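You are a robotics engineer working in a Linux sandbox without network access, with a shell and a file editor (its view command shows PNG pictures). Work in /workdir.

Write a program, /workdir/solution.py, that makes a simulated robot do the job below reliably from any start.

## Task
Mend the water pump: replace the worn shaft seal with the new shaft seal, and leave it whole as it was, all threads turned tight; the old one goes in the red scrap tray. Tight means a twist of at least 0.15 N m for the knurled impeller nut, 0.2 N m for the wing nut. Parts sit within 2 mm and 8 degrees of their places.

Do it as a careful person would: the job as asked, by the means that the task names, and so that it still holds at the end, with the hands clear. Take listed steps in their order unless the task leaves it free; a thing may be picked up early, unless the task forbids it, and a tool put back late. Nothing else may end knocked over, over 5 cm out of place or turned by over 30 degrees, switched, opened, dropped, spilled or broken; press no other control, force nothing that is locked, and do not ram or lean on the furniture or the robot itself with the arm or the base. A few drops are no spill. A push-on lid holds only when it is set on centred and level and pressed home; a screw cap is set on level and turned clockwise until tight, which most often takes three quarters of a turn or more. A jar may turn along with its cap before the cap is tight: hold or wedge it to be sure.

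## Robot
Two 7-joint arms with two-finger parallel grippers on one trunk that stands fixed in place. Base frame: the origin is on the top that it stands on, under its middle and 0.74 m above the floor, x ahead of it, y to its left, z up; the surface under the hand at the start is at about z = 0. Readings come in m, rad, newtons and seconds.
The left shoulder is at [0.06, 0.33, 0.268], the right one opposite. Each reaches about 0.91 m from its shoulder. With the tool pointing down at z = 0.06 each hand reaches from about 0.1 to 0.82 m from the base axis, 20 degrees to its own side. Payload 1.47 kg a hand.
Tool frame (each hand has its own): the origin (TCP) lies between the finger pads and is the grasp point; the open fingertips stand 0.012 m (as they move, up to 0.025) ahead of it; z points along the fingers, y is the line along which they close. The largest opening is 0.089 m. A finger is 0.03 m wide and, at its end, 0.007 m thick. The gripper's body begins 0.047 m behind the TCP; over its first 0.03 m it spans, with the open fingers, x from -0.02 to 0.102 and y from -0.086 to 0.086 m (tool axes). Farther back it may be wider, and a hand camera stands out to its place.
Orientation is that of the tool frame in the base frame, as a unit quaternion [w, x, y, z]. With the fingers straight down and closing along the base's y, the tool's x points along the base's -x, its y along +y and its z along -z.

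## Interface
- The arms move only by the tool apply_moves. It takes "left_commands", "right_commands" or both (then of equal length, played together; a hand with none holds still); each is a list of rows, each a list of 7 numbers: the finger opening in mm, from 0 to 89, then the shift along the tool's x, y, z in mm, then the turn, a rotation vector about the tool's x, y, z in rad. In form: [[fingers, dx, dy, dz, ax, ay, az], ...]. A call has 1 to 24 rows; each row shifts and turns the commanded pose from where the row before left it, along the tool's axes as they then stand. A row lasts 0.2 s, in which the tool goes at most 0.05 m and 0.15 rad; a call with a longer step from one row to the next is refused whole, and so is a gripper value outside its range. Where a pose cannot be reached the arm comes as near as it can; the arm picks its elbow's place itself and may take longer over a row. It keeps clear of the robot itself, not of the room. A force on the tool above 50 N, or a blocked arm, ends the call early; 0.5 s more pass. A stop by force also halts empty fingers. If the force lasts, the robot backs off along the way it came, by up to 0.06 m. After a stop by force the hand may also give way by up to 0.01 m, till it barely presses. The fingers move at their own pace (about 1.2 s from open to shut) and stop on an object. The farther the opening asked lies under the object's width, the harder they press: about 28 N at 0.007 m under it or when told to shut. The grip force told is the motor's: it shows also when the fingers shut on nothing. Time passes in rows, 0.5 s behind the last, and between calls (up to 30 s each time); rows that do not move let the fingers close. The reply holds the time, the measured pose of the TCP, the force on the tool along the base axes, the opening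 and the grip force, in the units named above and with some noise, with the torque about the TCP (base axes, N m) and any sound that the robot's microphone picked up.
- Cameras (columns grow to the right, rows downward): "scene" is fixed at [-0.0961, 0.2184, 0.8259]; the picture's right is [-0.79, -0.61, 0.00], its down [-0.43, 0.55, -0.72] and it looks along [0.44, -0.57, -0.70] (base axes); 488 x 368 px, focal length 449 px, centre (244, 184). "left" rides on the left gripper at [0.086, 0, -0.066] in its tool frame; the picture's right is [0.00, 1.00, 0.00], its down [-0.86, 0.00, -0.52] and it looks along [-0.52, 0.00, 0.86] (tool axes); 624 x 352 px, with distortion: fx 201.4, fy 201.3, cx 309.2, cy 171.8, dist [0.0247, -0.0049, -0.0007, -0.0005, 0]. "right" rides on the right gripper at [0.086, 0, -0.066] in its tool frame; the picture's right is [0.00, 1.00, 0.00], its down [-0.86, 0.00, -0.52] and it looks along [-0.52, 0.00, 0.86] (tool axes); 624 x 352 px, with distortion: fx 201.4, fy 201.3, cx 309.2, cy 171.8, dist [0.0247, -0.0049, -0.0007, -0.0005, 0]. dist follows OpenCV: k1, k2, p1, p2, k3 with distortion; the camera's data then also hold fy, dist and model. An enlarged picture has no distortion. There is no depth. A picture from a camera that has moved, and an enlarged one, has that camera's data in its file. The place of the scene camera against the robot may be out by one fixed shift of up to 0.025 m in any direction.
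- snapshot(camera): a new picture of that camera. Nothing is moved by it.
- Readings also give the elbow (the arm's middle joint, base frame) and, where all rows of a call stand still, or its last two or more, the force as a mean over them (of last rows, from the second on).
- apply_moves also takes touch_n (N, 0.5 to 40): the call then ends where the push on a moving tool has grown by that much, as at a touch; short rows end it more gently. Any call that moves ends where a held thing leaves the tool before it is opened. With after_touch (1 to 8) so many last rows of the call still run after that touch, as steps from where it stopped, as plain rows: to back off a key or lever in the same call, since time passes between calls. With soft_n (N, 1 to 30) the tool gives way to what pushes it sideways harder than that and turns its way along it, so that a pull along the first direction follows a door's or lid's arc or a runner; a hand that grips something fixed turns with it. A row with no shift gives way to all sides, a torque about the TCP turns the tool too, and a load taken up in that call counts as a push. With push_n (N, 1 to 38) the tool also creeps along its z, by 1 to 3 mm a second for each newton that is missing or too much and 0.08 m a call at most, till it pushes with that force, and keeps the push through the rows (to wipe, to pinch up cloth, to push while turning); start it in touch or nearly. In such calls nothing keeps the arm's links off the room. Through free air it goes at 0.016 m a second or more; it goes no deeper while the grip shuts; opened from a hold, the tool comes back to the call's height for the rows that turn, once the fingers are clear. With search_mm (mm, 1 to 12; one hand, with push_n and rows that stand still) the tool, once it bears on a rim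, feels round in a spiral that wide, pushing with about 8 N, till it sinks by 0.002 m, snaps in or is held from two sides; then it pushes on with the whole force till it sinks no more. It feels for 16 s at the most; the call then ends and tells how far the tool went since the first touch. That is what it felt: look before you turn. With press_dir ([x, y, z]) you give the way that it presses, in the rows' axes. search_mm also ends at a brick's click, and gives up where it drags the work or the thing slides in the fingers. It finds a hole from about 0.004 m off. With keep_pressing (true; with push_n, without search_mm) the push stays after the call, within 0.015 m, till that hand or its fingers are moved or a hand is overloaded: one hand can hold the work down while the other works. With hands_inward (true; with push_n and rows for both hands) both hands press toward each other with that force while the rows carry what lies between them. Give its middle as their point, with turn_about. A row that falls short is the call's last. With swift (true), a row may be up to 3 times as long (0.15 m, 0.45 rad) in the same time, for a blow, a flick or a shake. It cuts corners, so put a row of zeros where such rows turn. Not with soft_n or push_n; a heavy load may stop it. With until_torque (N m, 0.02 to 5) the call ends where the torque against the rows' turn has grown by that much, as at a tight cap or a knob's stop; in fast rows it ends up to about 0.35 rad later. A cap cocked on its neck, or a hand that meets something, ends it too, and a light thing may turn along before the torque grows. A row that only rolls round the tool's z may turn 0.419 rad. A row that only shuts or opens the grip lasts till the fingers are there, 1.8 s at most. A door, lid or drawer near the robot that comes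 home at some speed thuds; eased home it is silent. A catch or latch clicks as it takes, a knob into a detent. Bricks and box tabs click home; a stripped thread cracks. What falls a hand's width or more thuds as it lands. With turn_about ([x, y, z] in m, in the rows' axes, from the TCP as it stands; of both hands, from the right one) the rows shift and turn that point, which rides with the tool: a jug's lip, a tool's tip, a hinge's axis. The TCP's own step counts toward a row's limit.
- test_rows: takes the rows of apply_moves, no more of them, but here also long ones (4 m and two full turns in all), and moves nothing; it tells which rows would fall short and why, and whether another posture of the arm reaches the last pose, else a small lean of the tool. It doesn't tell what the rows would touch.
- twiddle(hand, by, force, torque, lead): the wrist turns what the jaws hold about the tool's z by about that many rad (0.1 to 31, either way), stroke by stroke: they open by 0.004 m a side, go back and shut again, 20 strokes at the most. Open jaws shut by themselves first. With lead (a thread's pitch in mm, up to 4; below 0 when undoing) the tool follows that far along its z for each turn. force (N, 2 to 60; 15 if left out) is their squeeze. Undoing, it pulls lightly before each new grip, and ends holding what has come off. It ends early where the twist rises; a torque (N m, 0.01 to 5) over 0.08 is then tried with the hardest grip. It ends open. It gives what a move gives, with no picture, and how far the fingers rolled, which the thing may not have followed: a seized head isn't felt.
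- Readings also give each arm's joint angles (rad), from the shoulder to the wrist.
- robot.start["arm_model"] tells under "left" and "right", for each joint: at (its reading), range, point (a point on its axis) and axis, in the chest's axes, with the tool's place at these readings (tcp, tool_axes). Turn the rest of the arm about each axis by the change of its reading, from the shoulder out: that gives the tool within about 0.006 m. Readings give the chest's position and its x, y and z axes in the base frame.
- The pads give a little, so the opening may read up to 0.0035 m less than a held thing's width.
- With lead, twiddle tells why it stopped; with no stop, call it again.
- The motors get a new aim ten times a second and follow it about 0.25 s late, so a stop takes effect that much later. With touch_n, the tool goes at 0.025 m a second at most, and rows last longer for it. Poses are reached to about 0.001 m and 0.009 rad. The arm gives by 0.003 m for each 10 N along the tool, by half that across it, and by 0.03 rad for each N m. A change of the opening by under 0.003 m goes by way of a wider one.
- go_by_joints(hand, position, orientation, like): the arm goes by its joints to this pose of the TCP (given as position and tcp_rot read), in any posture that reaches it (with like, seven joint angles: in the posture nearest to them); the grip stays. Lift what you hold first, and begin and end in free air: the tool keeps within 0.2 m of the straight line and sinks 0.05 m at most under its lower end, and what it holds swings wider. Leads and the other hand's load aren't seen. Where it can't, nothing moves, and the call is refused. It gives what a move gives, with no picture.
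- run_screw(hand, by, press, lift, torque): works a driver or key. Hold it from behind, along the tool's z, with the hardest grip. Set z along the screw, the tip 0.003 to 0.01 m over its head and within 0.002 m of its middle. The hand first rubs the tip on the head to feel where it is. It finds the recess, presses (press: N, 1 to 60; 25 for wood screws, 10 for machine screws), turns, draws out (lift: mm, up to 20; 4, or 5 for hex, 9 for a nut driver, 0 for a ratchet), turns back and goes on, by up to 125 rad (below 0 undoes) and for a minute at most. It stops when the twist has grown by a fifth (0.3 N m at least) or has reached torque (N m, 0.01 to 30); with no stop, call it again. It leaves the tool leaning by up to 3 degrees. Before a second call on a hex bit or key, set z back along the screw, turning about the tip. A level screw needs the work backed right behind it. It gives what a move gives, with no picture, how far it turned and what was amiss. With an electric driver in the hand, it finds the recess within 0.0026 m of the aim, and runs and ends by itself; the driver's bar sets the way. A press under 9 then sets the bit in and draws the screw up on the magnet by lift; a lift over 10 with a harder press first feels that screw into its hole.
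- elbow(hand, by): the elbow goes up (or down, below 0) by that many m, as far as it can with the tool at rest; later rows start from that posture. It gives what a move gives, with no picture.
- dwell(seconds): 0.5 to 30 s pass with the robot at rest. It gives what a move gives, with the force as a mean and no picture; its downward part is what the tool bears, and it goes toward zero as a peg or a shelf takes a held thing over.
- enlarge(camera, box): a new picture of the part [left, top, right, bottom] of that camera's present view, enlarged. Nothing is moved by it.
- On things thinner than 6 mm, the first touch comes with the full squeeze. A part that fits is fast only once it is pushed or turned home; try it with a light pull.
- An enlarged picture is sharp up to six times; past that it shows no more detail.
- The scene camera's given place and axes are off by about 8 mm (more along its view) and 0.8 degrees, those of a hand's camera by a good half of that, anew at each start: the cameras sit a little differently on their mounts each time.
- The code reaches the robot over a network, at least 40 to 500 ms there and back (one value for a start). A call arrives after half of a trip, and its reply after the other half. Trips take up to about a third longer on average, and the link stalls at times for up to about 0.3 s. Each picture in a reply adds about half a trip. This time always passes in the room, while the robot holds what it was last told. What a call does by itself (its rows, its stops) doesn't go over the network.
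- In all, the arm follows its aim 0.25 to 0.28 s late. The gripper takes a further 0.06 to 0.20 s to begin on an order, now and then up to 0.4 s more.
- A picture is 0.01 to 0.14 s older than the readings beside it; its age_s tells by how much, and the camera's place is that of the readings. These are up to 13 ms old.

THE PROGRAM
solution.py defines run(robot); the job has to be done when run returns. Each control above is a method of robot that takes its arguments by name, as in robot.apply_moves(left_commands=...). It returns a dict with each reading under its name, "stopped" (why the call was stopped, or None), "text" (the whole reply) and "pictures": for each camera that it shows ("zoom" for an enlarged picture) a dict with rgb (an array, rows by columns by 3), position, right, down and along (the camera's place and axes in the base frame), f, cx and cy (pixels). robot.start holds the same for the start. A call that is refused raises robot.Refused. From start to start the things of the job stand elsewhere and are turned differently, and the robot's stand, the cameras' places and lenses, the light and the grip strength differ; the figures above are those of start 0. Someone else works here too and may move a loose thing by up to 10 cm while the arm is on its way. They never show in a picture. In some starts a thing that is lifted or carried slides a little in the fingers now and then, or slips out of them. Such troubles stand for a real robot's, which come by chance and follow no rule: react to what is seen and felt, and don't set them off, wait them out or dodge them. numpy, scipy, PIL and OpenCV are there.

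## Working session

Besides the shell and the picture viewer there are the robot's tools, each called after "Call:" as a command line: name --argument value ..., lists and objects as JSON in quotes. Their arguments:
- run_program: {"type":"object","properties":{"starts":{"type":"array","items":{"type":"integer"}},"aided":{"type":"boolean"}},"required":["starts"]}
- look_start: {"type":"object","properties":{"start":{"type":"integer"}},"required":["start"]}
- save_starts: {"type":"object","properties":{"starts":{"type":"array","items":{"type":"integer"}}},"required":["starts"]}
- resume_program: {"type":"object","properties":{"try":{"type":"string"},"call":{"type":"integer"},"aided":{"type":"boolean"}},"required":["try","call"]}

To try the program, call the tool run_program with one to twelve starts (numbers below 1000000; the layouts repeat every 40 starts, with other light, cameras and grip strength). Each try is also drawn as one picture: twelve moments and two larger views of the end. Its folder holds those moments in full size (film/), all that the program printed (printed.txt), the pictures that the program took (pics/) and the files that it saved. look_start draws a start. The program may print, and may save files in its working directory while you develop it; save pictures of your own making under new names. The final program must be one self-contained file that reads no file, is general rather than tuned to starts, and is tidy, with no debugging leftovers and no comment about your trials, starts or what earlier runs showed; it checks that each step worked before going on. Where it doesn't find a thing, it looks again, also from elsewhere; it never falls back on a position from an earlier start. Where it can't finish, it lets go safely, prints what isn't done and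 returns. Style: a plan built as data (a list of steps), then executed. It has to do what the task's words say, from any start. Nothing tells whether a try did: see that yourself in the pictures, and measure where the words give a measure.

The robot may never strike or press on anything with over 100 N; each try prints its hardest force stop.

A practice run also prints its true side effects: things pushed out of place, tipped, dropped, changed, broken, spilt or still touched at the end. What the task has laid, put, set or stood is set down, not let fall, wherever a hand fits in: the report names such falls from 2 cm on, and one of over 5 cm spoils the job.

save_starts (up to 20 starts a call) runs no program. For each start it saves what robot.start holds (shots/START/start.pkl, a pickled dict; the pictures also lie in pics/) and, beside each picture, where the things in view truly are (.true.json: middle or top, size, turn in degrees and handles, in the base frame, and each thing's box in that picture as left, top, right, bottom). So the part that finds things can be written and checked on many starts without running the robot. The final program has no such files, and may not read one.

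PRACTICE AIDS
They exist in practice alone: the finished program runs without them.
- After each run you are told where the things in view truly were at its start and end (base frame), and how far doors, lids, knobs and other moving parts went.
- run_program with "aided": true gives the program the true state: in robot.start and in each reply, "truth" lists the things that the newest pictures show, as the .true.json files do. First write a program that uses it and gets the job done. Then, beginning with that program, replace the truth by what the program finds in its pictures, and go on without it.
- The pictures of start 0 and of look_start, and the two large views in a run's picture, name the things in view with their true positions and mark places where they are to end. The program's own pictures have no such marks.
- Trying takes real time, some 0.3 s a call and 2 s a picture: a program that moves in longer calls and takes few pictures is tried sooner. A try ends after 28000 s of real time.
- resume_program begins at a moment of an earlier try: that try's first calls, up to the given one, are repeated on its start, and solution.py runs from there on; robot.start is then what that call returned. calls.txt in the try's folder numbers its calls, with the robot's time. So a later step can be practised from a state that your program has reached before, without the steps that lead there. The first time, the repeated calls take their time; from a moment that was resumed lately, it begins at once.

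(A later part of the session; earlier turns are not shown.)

```bash
cd /workdir && wc -l src/*.py && cat build.sh
```

```text
   44 src/a_head.py
  212 src/b_vision.py
  334 src/c_things.py
  175 src/d_arm.py
  180 src/e_bench.py
  580 src/f_job.py
   52 src/g_plan.py
 1577 total
#!/bin/bash
# build.sh -> final file; build.sh dev [extra.py] -> with tracer
cd /workdir; cat src/[a-z]_*.py > solution.py
if [ "$1" = dev ]; then cat dev/trace.py $2 >> solution.py; fi
python3 -m pyflakes solution.py 2>/dev/null; python3 -c "import ast;ast.parse(open('solution.py').read())"; wc -l solution.py
```

```bash
cd /workdir && cat src/a_head.py src/b_vision.py
```

```text
"""Replace the shaft seal of a water pump, working with the right arm and its hand camera."""
from dataclasses import dataclass
from functools import lru_cache
from itertools import chain, islice, product

import cv2
import numpy as np
from scipy import ndimage
from scipy.optimize import least_squares
from scipy.spatial.transform import Rotation

PI = np.pi
UPRIGHT = np.array([0.0, 0.0, 1.0])


class Trouble(Exception):
    """Something did not go as expected."""


class OutOfReach(Trouble):
    """The arm fell short of a pose."""


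def at(place, z):
    """The point over a place at the height z."""
    return np.array([place[0], place[1], z])


def heading(angle):
    return np.array([np.cos(angle), np.sin(angle), 0.0])


def apart(a, b):
    """The distance of two places, seen from above."""
    return float(np.hypot(a[0] - b[0], a[1] - b[1]))


def nearest(angle, to, period=2 * PI):
    """The angle's equivalent that lies nearest to another."""
    return to + (angle - to + period / 2) % period - period / 2


def about_z(angle):
    return Rotation.from_rotvec([0.0, 0.0, angle])


# ---------------------------------------------------------------- pictures

CAMERA_AXES = ("right", "down", "along")


class Mount:
    """Where the hand camera sits on the tool: the given place and a correction that is measured."""
    spread = np.array([0.005] * 3 + [0.007] * 3)

    def __init__(self, picture, tcp, tool):
        self.place = tool.inv().apply(np.array(picture["position"]) - tcp)
        self.axes = tool.inv() * camera_axes(picture)
        self.error = np.zeros(6)

    def axes_at(self, tool):
        return dict(zip(CAMERA_AXES, (tool * self.axes).as_matrix().T))


def camera_axes(picture):
    return Rotation.from_matrix(np.column_stack([picture[name] for name in CAMERA_AXES]))


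class View:
    """A picture of the hand camera, with the tool's place at that moment."""

    def __init__(self, picture, tcp, mount):
        self.rgb = np.asarray(picture["rgb"], np.float32)
        self.smooth = cv2.GaussianBlur(self.rgb, (0, 0), 0.8)
        self.focal = np.array([picture["f"], picture.get("fy", picture["f"])])
        self.centre = np.array([picture["cx"], picture["cy"]]) - 0.5
        self.dist = picture.get("dist")
        self.axes = camera_axes(picture)
        self.tcp, self.tool, self.mount = tcp, self.axes * mount.axes.inv(), mount

    def camera(self):
        error = self.mount.error
        return self.tcp + self.tool.apply(self.mount.place + error[:3]), self.axes * Rotation.from_rotvec(error[3:])

    def project(self, points):
        place, axes = self.camera()
        q = (points - place) @ axes.as_matrix()
        depth = np.maximum(q[..., 2], 1e-3)
        x, y = q[..., 0] / depth, q[..., 1] / depth
        if self.dist is not None:
            k1, k2, p1, p2, k3 = self.dist
            r = np.minimum(x * x + y * y, 3.5)
            x, y = x * k + 2 * p1 * x * y + p2 * (r + 2 * x * x), y * k + p1 * (r + 2 * y * y) + 2 * p2 * x * y
        return np.stack([x, y], -1) * self.focal + self.centre

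    def scale(self, point):
        """Pixels per metre at a point."""
        place, axes = self.camera()
        return self.focal[0] / max(axes.inv().apply(point - place)[2], 0.02)

    def shows(self, pixels, border=2):
        height, width = self.rgb.shape[:2]
        u, v = pixels[..., 0], pixels[..., 1]
        return (u > border) & (v > border) & (u < width - 1 - border) & (v < height - 1 - border)

    def sample(self, pixels, image=None):
        grid = np.clip(pixels, -9, 9999).astype(np.float32).reshape(len(pixels), -1, 2)
        found = cv2.remap(self.smooth if image is None else image, grid, None, cv2.INTER_LINEAR,
                          borderMode=cv2.BORDER_REPLICATE)
        return found.reshape(*pixels.shape[:-1], -1)

    def flatten(self, grid, z):
        """The picture as seen from above on the plane z, and which of its cells the picture covers."""
        pixels = self.project(grid.points(z))
        blur = 0.5 * grid.cell * self.scale(at(grid.middle, z))
        return self.sample(pixels, cv2.GaussianBlur(self.rgb, (0, 0), max(blur, 0.5))), self.shows(pixels)


class Grid:
    """Square cells round a place on the table; the first index runs along x."""

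    def __init__(self, middle, reach, cell):
        self.middle, self.cell, self.half = at(middle, 0.0), cell, int(np.ceil(reach / cell))

    def points(self, z=0.0):
        steps = np.arange(-self.half, self.half + 1) * self.cell
        x, y = np.meshgrid(steps, steps, indexing="ij")
        return self.middle + np.stack([x, y, np.full_like(x, z)], -1)

    def place(self, index):
        return self.middle + at(np.array(index) - self.half, 0.0) * self.cell

    def index(self, points):
        steps = np.round((points[..., :2] - self.middle[:2]) / self.cell).astype(int) + self.half
        return tuple(np.moveaxis(np.clip(steps, 0, 2 * self.half), -1, 0))


def edge_field(image):
    """For each pixel a complex number: its length tells how clear an edge is, its angle twice the normal's."""
    image = np.sqrt(image + 8.0)
    gx, gy = np.gradient(image, axis=(0, 1))
    xx, yy, xy = (gx * gx).sum(-1), (gy * gy).sum(-1), (gx * gy).sum(-1)
    return (xx - yy + 2j * xy) / (xx + yy + 0.2 ** 2)


def ring_match(view, grid, rims, foot):
    """For each cell, how well level rims (radius, height) round it match the picture's edges."""
    margin = int(np.ceil(max(radius for radius, _ in rims) / grid.cell)) + 2
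    wide = Grid(grid.middle, (grid.half + margin - 0.5) * grid.cell, grid.cell)
    x, y = np.meshgrid(*[np.arange(-margin, margin + 1.0)] * 2, indexing="ij")
    total = 0.0
    for z in sorted({z for _, z in rims}):
        image, seen = view.flatten(wide, foot + z)
        edges = edge_field(image) * seen
        kernel = 0.0
        for radius in (r for r, height in rims if height == z):
            band = np.exp(-0.5 * ((np.hypot(x, y) - radius / grid.cell) / 0.6) ** 2)
            kernel = kernel + band / band.sum() * np.exp(2j * np.arctan2(y, x))
        total = total + cv2.filter2D(edges.real, -1, kernel.real) + cv2.filter2D(edges.imag, -1, kernel.imag)
    return total[margin:-margin, margin:-margin] / len(rims)


def peaks(score, size, least):
    """The indices at which a score is the best of its neighbourhood, the highest first."""
    found = np.argwhere((score == ndimage.maximum_filter(score, size)) & (score > least))
    return sorted(map(tuple, found), key=lambda index: -score[index])


def ring(radius, z, centre=(0.0, 0.0), count=72):
    """A level circle as an outline: pairs of close points along it."""
    angles = np.arange(count)[:, None] * 2 * PI / count + [0.0, 0.01]
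    return at(centre, z) + radius * np.stack([np.cos(angles), np.sin(angles), 0 * angles], -1)


def outline_of(rims):
    return np.concatenate([ring(radius, z) for radius, z in rims])


def placed(outline, place, yaw=0.0):
    return outline @ about_z(yaw).as_matrix().T + place


def trace(view, outline):
    """The outline's pixels and normals in the picture."""
    pixels = view.project(outline)
    along = pixels[..., 1, :] - pixels[..., 0, :]
    along /= np.linalg.norm(along, axis=-1, keepdims=True) + 1e-12
    return pixels[..., 0, :], along[..., ::-1] * [1, -1]


def find_edges(view, outline, reach):
    """The edges next to an outline: which of its points have one, at what pixels, with what normals."""
    pixels, normals = trace(view, outline)
    span = max(reach * view.scale(outline[:, 0].mean(0)), 2.0)
    steps = np.arange(-span, span + 0.01, 0.5)
    lines = pixels[:, None] + normals[:, None] * steps[:, None]
    along = normals[:, None, ::-1] * [1, -1]
    profile = np.sqrt(sum(view.sample(lines + along * k) for k in (-1.5, 0, 1.5)) / 3 + 8.0)
    slope = np.linalg.norm(np.gradient(profile, axis=1), axis=2)
    best = np.clip(np.argmax(slope * np.exp(-0.5 * (steps / span) ** 2), 1), 1, len(steps) - 2)
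    before, peak, after = (slope[np.arange(len(best)), best + k] for k in (-1, 0, 1))
    good = (peak >= before) & (peak >= after) & (peak > 0.05) & view.shows(pixels, span)
    shift = steps[best] + 0.25 * (before - after) / np.minimum(before - 2 * peak + after, -1e-9)
    return good, (pixels + normals * shift[:, None])[good], normals[good]


def fit_outline(views, model, start, spread, reaches=(0.0012, 0.0007, 0.0004)):
    """Adjust the numbers of model(numbers), an outline, until it lies on the pictures' edges.

    spread tells how far each number is expected to be from its start.
    """
    start, spread = np.asarray(start, float), np.asarray(spread, float)
    numbers = start
    for reach in reaches:
        outline = model(numbers)
        found = [(view, view.scale(outline[:, 0].mean(0)), *find_edges(view, outline, reach)) for view in views]

        def misses(x):
            points = model(x)[:, 0]
            gaps = np.concatenate([((view.project(points[good]) - pixels) * normals).sum(1) / scale
                                   for view, scale, good, pixels, normals in found]) / (0.3 * reach)
            return np.r_[0.4 * np.sign(gaps) * np.sqrt(np.log1p(gaps ** 2)), (x - start) / spread]

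        numbers = least_squares(misses, numbers, x_scale=spread, max_nfev=15).x
    model(numbers)
    return numbers


def edge_support(view, outline, blur):
    """For each point of outlines (any number of them, in the leading axes), how well an edge runs along it: up to 1."""
    step = max(blur * view.scale(outline.reshape(-1, 3).mean(0)), 0.7)
    image = cv2.resize(cv2.GaussianBlur(view.rgb, (0, 0), step), None, fx=1 / step, fy=1 / step, interpolation=cv2.INTER_LINEAR)
    edges = edge_field(image)
    pixels, normals = trace(view, outline)
    found = view.sample((pixels + 0.5) / step - 0.5, np.stack([edges.real, edges.imag], -1).astype(np.float32))
    wanted = (normals[..., 1] + 1j * normals[..., 0]) ** 2
    return (found[..., 0] * wanted.real + found[..., 1] * wanted.imag) * view.shows(pixels)


def outline_match(view, outline, blur=0.0003):
    return edge_support(view, outline, blur).mean(-1)


def tones(rgb):
    """Greenness, blueness and brightness, each on a log scale."""
    red, green, blue = np.moveaxis(np.log(rgb + 6.0), -1, 0)
    return np.stack([green - (red + blue) / 2, blue - red, (red + green + blue) / 3], -1)


def blueness(rgb):
    return tones(rgb)[..., 1]


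def redness(rgb):
    return (rgb[..., 0] - rgb[..., 1]) / (rgb[..., 0] + rgb[..., 1] + 12.0)
```

```bash
cd /workdir && cat src/c_things.py
```

```text
# ---------------------------------------------------------------- the things and how they look
# A rim is a level round edge, (radius, height over the thing's foot). Lengths are in m, openings in mm.
# A block is (x from, x to, y from, y to, height), a drum an upright cylinder (radius, height).
# The pump's x runs from its axis toward the outlet, its y through the two studs.

COVER_RIMS, COVER_SEAT = ((0.01455, 0.040), (0.0199, 0.040), (0.0449, 0.0125)), 0.096
CASING_RIMS = ((0.035, 0.1008), (0.0449, 0.1015))
HUB_RIMS, HUB_SEAT = ((0.00695, 0.009), (0.00333, 0.009)), 0.110
SHAFT_TOP, STUD_TOP, STUD_SPAN = 0.113, 0.119, 0.062
PUMP_BLOCKS = ((-0.065, 0.065, -0.065, 0.065, 0.010), (0.0, 0.072, -0.025, 0.025, 0.056),
               (0.0, 0.075, -0.012, 0.012, 0.098), (-0.010, 0.010, -0.072, 0.072, 0.102),
               (-0.003, 0.003, 0.059, 0.065, STUD_TOP), (-0.003, 0.003, -0.065, -0.059, STUD_TOP))
PUMP_DRUMS = ((0.048, 0.102), (0.005, SHAFT_TOP))
TRAY_HALF, TRAY_WALL, TRAY_TOP, TRAY_FLOOR = np.array([0.054, 0.044]), 0.004, 0.031, 0.004
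PITCH, THREAD = 0.001, 0.006
GOOD_MATCH = 0.45


def wing_outline():
    """Both faces of both wings of a wing nut; they lie along x."""
    corners = np.array([(5.5, 9.2), (8.6, 18), (9.8, 19.6), (11, 20), (13.5, 20), (15, 19), (15.9, 17.3), (16.5, 12.3),
                        (16.2, 11.2), (12.2, 5.2), (7, 2.9)])
    run = np.r_[0, np.cumsum(np.linalg.norm(np.diff(corners, axis=0), axis=1))]
    steps = np.arange(0.5, run[-1] - 0.5, 0.8)[:, None] + [0.0, 0.05]
    x, z = np.interp(steps, run, corners[:, 0]), np.interp(steps, run, corners[:, 1])
    return np.concatenate([np.stack([end * x, face + 0 * x, z], -1) for end in (1, -1) for face in (1.5, -1.5)]) / 1000


def ear_outline(z):
    """The ends of the two ears that the studs go through; they lie along y."""
    outer_half = ring(0.0095, z, (0, STUD_SPAN), 48)[:25]
    return np.concatenate([outer_half, outer_half * [-1, -1, 1]])


def on_studs(outline):
    return np.concatenate([outline + [0, side * STUD_SPAN, 0] for side in (1, -1)])


def tray_outline():
    corners = np.array([(1, 1), (-1, 1), (-1, -1), (1, -1), (1, 1)])
    steps = (np.arange(4)[:, None] + np.linspace(0.15, 0.85, 12)).reshape(-1, 1) + [0.0, 0.01]
    x, y = (np.interp(steps, range(5), corners[:, k]) for k in (0, 1))
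    return np.concatenate([np.stack([x * TRAY_HALF[0], y * TRAY_HALF[1], z + 0 * x], -1) for z in (0.0, TRAY_TOP)])


def tray_blocks():
    (x, y), wall = TRAY_HALF, TRAY_WALL
    return ((-x, x, -y, y, TRAY_FLOOR), (-x, wall - x, -y, y, TRAY_TOP), (x - wall, x, -y, y, TRAY_TOP),
            (-x, x, -y, wall - y, TRAY_TOP), (-x, x, y - wall, y, TRAY_TOP))


@dataclass(eq=False)
class Part:
    """A part of the pump, and what is known of where it is.

    Its state is "pump" (in its place), "loose" (over its shaft or studs, but not known to be home), "hand",
    "table" (seen to stand upright there), "fallen" (lying anywhere, anyhow), "tray" or "lost".
    """
    name: str
    hue: tuple                  # its greenness and blueness
    rims: tuple                 # those that show best from above
    more_rims: tuple
    drums: tuple                # these and its blocks enclose it
    width: float                # between the fingers
    opening: float              # of the fingers round it
    grip: float                 # height of the TCP over its foot
    waist: float                # height at which it is taken when it is not upright
    seat: float                 # height of its foot on the pump
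    blocks: tuple = ()
    marks: np.ndarray = None    # edges that show how it is turned
    stud: int = 0               # the side of the stud that it sits on; 0 for the pump's axis
    flat: bool = False          # gripped by flat faces, which lie along its x
    reversible: bool = False    # the same upside down
    stroke: float = 0.0         # a nut's turn in one grip
    torques: tuple = ()         # the twist that a nut is given; the lower ones are for fingers that slip
    state: str = "pump"
    place: np.ndarray = None    # of its foot
    axis: np.ndarray = None     # from its foot to its top, when it has fallen
    yaw: float = 0.0
    rise: float = 0.0           # how far it stands over its seat

    @property
    def radius(self):
        return max([radius for radius, _ in self.drums] + [block[3] for block in self.blocks])

    @property
    def height(self):
        return max(height for _, height in self.drums)

    @property
    def guide(self):
        """The height of the shaft or studs that it goes over."""
        return STUD_TOP if self.stud or self.radius > STUD_SPAN else SHAFT_TOP

    def lean(self, toward):
        """How far it leans toward a heading, when it has fallen."""
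        return np.arctan2(self.axis @ heading(toward), self.axis[2])


def make_parts():
    seal = dict(rims=((0.01255, 0.012), (0.0053, 0.0112)), more_rims=((0.01255, 0.0), (0.0053, 0.0008)),
                drums=((0.0125, 0.012),), width=25, opening=35, grip=0.0272, waist=0.006, seat=0.076, reversible=True)
    wing_nut = dict(hue=(0.0, 0.0), rims=HUB_RIMS, more_rims=raised(HUB_RIMS, -0.009), marks=wing_outline(),
                    drums=((0.0165, 0.020),), width=3.2, opening=43, grip=0.0355, waist=0.0135, seat=HUB_SEAT,
                    flat=True, stroke=PI, torques=(0.30, 0.24))
    parts = [
        Part("first wing nut", stud=1, **wing_nut),
        Part("second wing nut", stud=-1, **wing_nut),
        Part("cover", hue=(0.03, 0.55), rims=COVER_RIMS, more_rims=(),
             marks=np.concatenate([ear_outline(0.014), on_studs(ring(0.0037, 0.014, count=36))]),
             drums=((0.046, 0.016), (0.020, 0.040)), blocks=((-0.010, 0.010, -0.072, 0.072, 0.016),),
             width=40, opening=54, grip=0.046, waist=0.028, seat=COVER_SEAT),
        Part("knurled nut", hue=(0.0, 0.0), rims=((0.0106, 0.012), (0.0034, 0.012)), more_rims=((0.0106, 0.0), (0.0034, 0.0)),
             drums=((0.011, 0.012),), width=22, opening=32, grip=0.028, waist=0.006, seat=0.104,
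             reversible=True, stroke=4.6, torques=(0.22, 0.18, 0.155)),
        Part("impeller", hue=(0.34, -1.13), rims=((0.01095, 0.016), (0.0053, 0.016)), more_rims=((0.0239, 0.006), (0.033, 0.006)),
             drums=((0.033, 0.010), (0.011, 0.016)), width=22, opening=33, grip=0.0332, waist=0.014, seat=0.088),
        Part("worn seal", hue=(-0.05, -0.62), **seal),
        Part("new seal", hue=(-0.06, 0.88), state="lost", **seal),
    ]
    return {part.name: part for part in parts}


def raised(rims, by):
    return tuple((radius, z + by) for radius, z in rims)


def best_place(view, rims, near, reach, cell=0.0005):
    """Where within reach of a foot point the rims match best, and how well."""
    grid = Grid(near, reach, cell)
    score = ring_match(view, grid, rims, near[2])
    best = np.unravel_index(np.argmax(score), score.shape)
    return at(grid.place(best), near[2]), score[best]


def best_yaw(views, outline, place, around, reach=PI / 2, step=0.01, blur=0.0004):
    """How an outline at a place is most likely turned, and how well it then matches."""
    yaws = around + np.arange(-reach, reach, step)
    outlines = np.stack([placed(outline, place, yaw) for yaw in yaws])
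    score = np.mean([outline_match(view, outlines, blur) for view in views], 0)
    return yaws[np.argmax(score)], score.max()


def colour_fits(view, part, foot):
    radius, z = max(part.rims)
    return abs(np.median(blueness(view.sample(view.project(ring(0.8 * radius, z)[:, 0] + foot)))) - part.hue[1]) < 0.65


def see_part(view, part, near, reach):
    """The foot point and yaw of a part that stands upright within reach of a foot point, or None."""
    foot, _ = best_place(view, part.rims, near, reach)
    rims = outline_of(part.rims)
    foot[:2] = fit_outline([view], lambda x: placed(rims, at(x, near[2])), foot[:2], [0.002] * 2, (0.0006, 0.0004))
    each = [outline_match(view, placed(ring(*rim), foot)) for rim in part.rims]
    if np.mean(each) < GOOD_MATCH or min(each) < 0.2 or not colour_fits(view, part, foot):
        return None
    return foot, part.yaw if part.marks is None else best_yaw([view], part.marks, foot, part.yaw)[0]


def likely_places(view, rims, middle, reach, blue=False, count=4):
    """The places in a wide view where level rims may be, the likeliest first."""
    radius, top = max(rims)
    grid = Grid(middle, reach, max(0.0008, 0.8 / view.scale(at(middle, top))))
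    score = ring_match(view, grid, rims, 0.0)
    if blue:
        colour = cv2.GaussianBlur(blueness(view.flatten(grid, top)[0]), (0, 0), 0.4 * radius / grid.cell)
        score = score * np.clip(colour / 0.4, 0.2, 1.0)
    return [grid.place(index) for index in peaks(score, int(0.02 / grid.cell), 0.2)[:count]]


def likeness(rgb, part):
    """How much colours are like a part's: 0 to 1."""
    hue = np.array(part.hue)
    return np.exp(-0.5 * (((tones(rgb)[..., :2] - hue) / ([0.04, 0.15] + 0.2 * np.abs(hue))) ** 2).sum(-1))


def patches(view, part, near):
    """For each pixel, how much a patch of the part's size and colour, with sharp edges, stands out there."""
    size = min(part.radius, 0.045) * view.scale(near)
    sharp = cv2.GaussianBlur(np.abs(edge_field(view.smooth)), (0, 0), 0.2 * size)
    cue = (likeness(view.smooth, part) * np.minimum(sharp / 0.15, 1)).astype(np.float32)
    return np.maximum(cv2.GaussianBlur(cue, (0, 0), 0.55 * size) - 0.8 * cv2.GaussianBlur(cue, (0, 0), 1.3 * size), 0)


@lru_cache(maxsize=None)
def edges_of(part):
    """A part's edges about its middle, and for each point on them the normals of two faces; it shows if one of them does."""
    edges, faces = [], []
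    for radius, z in part.rims + part.more_rims:
        outer = radius > 0.006
        edges.append(ring(radius, z, count=24 if outer else 12))
        level = np.tile(UPRIGHT if z > 0.003 else -UPRIGHT, (len(edges[-1]), 1))
        faces.append(np.stack([level, edges[-1][:, 0] * [1, 1, 0] if outer else level], 1))
    if part.marks is not None:
        edges.append(part.marks[::3])
        faces.append(np.tile([[0, 1, 0], [0, -1, 0]], (len(edges[-1]), 1, 1)))
    return np.concatenate(edges) - UPRIGHT * part.height / 2, np.concatenate(faces)


def pose_match(view, part, middles, turns, blur):
    """For each of many poses, how well the part's visible edges, its two flanks and its colour fit the picture."""
    def posed(points):
        return points @ turns.transpose(0, 2, 1) + middles[:, None]

    (edges, faces), (radius, top) = edges_of(part), part.rims[0]
    to_camera = np.einsum("pji,pj->pi", turns, view.camera()[0] - middles)
    across = np.cross(UPRIGHT, to_camera / np.linalg.norm(to_camera, axis=1, keepdims=True))[:, None]
    side_on = np.linalg.norm(across, axis=-1)
    steps = (np.linspace(0.15, 0.85, 7)[:, None] + [0.0, 0.01]).reshape(-1, 1) * UPRIGHT * top - UPRIGHT * part.height / 2
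    flanks = [posed(steps + way * radius * across / side_on[..., None]) for way in (1, -1)]
    outlines = np.concatenate([posed(edges.reshape(-1, 3)), *flanks], 1).reshape(len(middles), -1, 2, 3)
    weights = np.c_[(np.einsum("nki,pi->pnk", faces, to_camera) > 0).any(-1), np.tile(side_on ** 2, len(steps))]
    shape = (edge_support(view, outlines, blur) * weights).sum(-1) / np.maximum(weights.sum(-1), 0.4 * len(edges))
    radius, top = max(part.rims + part.more_rims)
    inside = posed(np.concatenate([ring(0.75 * radius, share * top - part.height / 2, count=6)[:, 0] for share in (0.1, 0.9)]))
    return shape * np.minimum(0.4 + likeness(view.sample(view.project(inside)), part).mean(-1), 1.0)


def fit_pose(views, part, near, possible):
    """The match, middle and rotation of the part's best pose near a point: many at random, then ever closer round the best."""
    chance = np.random.default_rng(0)
    middles = near + chance.normal(0, max(0.003, part.radius / 7), (6000, 3)) * [1, 1, 2]
    middles[:, 2] = np.abs(middles[:, 2] - 0.005) + 0.005
    turns = Rotation.from_quat(chance.normal(size=(len(middles), 4)))
    for blur, spread in ((0.0014, 0.5), (0.0012, 0.35), (0.001, 0.2), (0.0007, 0.12), (0.0005, 0.06), (0.0004, 0.0)):
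        score = np.mean([pose_match(view, part, middles, turns.as_matrix(), blur) for view in views], 0) * possible(middles)
        best = np.repeat(np.argsort(-score)[:70], 20)
        middles = middles[best] + chance.normal(0, 0.004 * spread, (len(best), 3)) * [1, 1, 1.5]
        turns = Rotation.from_rotvec(chance.normal(0, 0.35 * spread, (len(best), 3))) * turns[best]
    return score.max(), middles[0], turns[0]


def see_lying(views, part, middle, reach, possible):
    """The poses in which a part may lie round a place, from views of several sides; possible(points) tells where it can be."""
    grid = Grid(middle, reach, 0.003)
    points = np.stack([grid.points(z) for z in np.arange(0.006, 0.15, 0.004)])
    score = 0.0
    for view in views:
        pixels = view.project(points)
        score = score + np.sqrt(view.sample(pixels, patches(view, part, middle))[..., 0] * view.shows(pixels)) / len(views)
    return [fit_pose(views, part, points[index], possible) for index in peaks(score * possible(points), (9, 7, 7), 0.1)[:6]]


def pump_rims(closed):
    return raised(COVER_RIMS, COVER_SEAT) if closed else CASING_RIMS


def see_pump(view, closed, near, reach):
    """The axis of the pump, with its cover on or off, or None."""
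    outline = outline_of(pump_rims(closed))
    axis, _ = best_place(view, pump_rims(closed), near, reach)
    axis[:2] = fit_outline([view], lambda x: placed(outline, at(x, 0.0)), axis[:2], [0.002] * 2, (0.0008, 0.0005))
    return axis if outline_match(view, placed(outline, axis)) > GOOD_MATCH else None


def see_pump_yaw(views, closed, axis):
    marks = np.concatenate([ear_outline(HUB_SEAT if closed else 0.102), on_studs(ring(0.002, STUD_TOP, count=24))])
    return outlet_side(views, axis, best_yaw(views, marks, axis, 0.0, step=0.004)[0])


def see_tray(view, middle, reach):
    """The middle and yaw of the red tray, or None."""
    grid, outline = Grid(middle, reach, 0.002), tray_outline()
    image, seen = view.flatten(grid, TRAY_TOP)
    labels, count = ndimage.label(ndimage.binary_closing((redness(image) > 0.3) & seen, iterations=2))
    for label in range(1, count + 1):
        cells = np.argwhere(labels == label)
        centre, sides, angle = cv2.minAreaRect(cells.astype(np.float32))
        short, long = np.sort(sides) * grid.cell
        if 0.078 < short < 0.135 and 0.098 < long < 0.155 and len(cells) > 0.6 * sides[0] * sides[1]:
            shifts = Grid(grid.place(centre), 0.016, 0.002).points().reshape(-1, 3)
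            poses = [(*shift[:2], np.radians(angle) + turn) for turn in (0, PI / 2) for shift in shifts]
            outlines = np.stack([placed(outline, at(pose, 0.0), pose[2]) for pose in poses])
            pose = poses[np.argmax(outline_match(view, outlines, 0.0015))]
            pose = fit_outline([view], lambda x: placed(outline, at(x, 0.0), x[2]), pose, [0.004, 0.004, 0.1], (0.003, 0.002))
            return at(pose, 0.0), pose[2]
    return None


def see_bare_table(view, grid, round_about):
    """The cells that show the bare table top: wide, even patches of the colour that prevails round a place."""
    image, seen = view.flatten(grid, 0.0)
    tone = tones(image)
    near = seen & (np.linalg.norm(grid.points() - at(round_about, 0.0), axis=-1) < 0.25)
    off = np.abs(tone - np.median(tone[near], 0)) / [0.06, 0.22, 0.75]
    even = np.hypot(*np.gradient(tone[..., 2])) < 0.09
    labels, count = ndimage.label(ndimage.binary_opening(seen & even & (off.max(-1) < 1), iterations=2))
    wide = np.bincount(labels.ravel()) * grid.cell ** 2 > 0.006
    return wide[labels] & (labels > 0)


def fit_mount(sightings, mount, axis, yaw, cells):
    """Measure the camera's mount from sightings (view, rims, their place on the pump); gives the pump's axis and yaw."""
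    for cell in cells:
        found = []
        for view, rims, place in sightings:
            top = max(z for _, z in rims)
            seen, match = best_place(view, rims, placed(at(place, 0.0), axis, yaw), 25 * cell, cell)
            if match > 0.4:
                found.append((view, at(place, top), view.project(at(seen, top))))

        def misses(x):
            mount.error = x[:6]
            gaps = [(view.project(placed(point, at(x[6:8], 0.0), x[8])) - pixel) / view.scale(point + axis)
                    for view, point, pixel in found]
            return np.r_[np.ravel(gaps) / 0.0004, x[:6] / mount.spread, (x[8] - yaw) / 0.1]

        x = least_squares(misses, np.r_[mount.error, axis[:2], yaw], loss="soft_l1", x_scale=0.005).x
        mount.error, axis, yaw = x[:6], at(x[6:8], 0.0), x[8]
    return axis, yaw


def refine_mount(views, mount, axis, yaw):
    """Fit the mount and the closed pump to all its rims; gives the pump's axis and yaw, and how well they match."""
    whole = np.concatenate([outline_of(pump_rims(True)), on_studs(outline_of(raised(HUB_RIMS, HUB_SEAT)))])

    def model(x):
        mount.error = x[:6]
        return placed(whole, at(x[6:8], 0.0), x[8])

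    x = fit_outline(views, model, np.r_[mount.error, axis[:2], yaw], np.r_[mount.spread, 0.01, 0.01, 0.1],
                    (0.0016, 0.001, 0.0006, 0.0004))
    return at(x[6:8], 0.0), x[8], [outline_match(view, model(x)) for view in views]


def outlet_side(views, axis, yaw):
    """Of the two ways that the pump may face, the one with the brass outlet at its x."""
    def brass(way):
        spot = placed(ring(0.002, 0.095, (0.071, 0), 8)[:, 0], axis, way)
        return sum(-blueness(view.sample(view.project(spot))).mean() for view in views if view.shows(view.project(spot)).all())

    return max((yaw, yaw + PI), key=brass)
```

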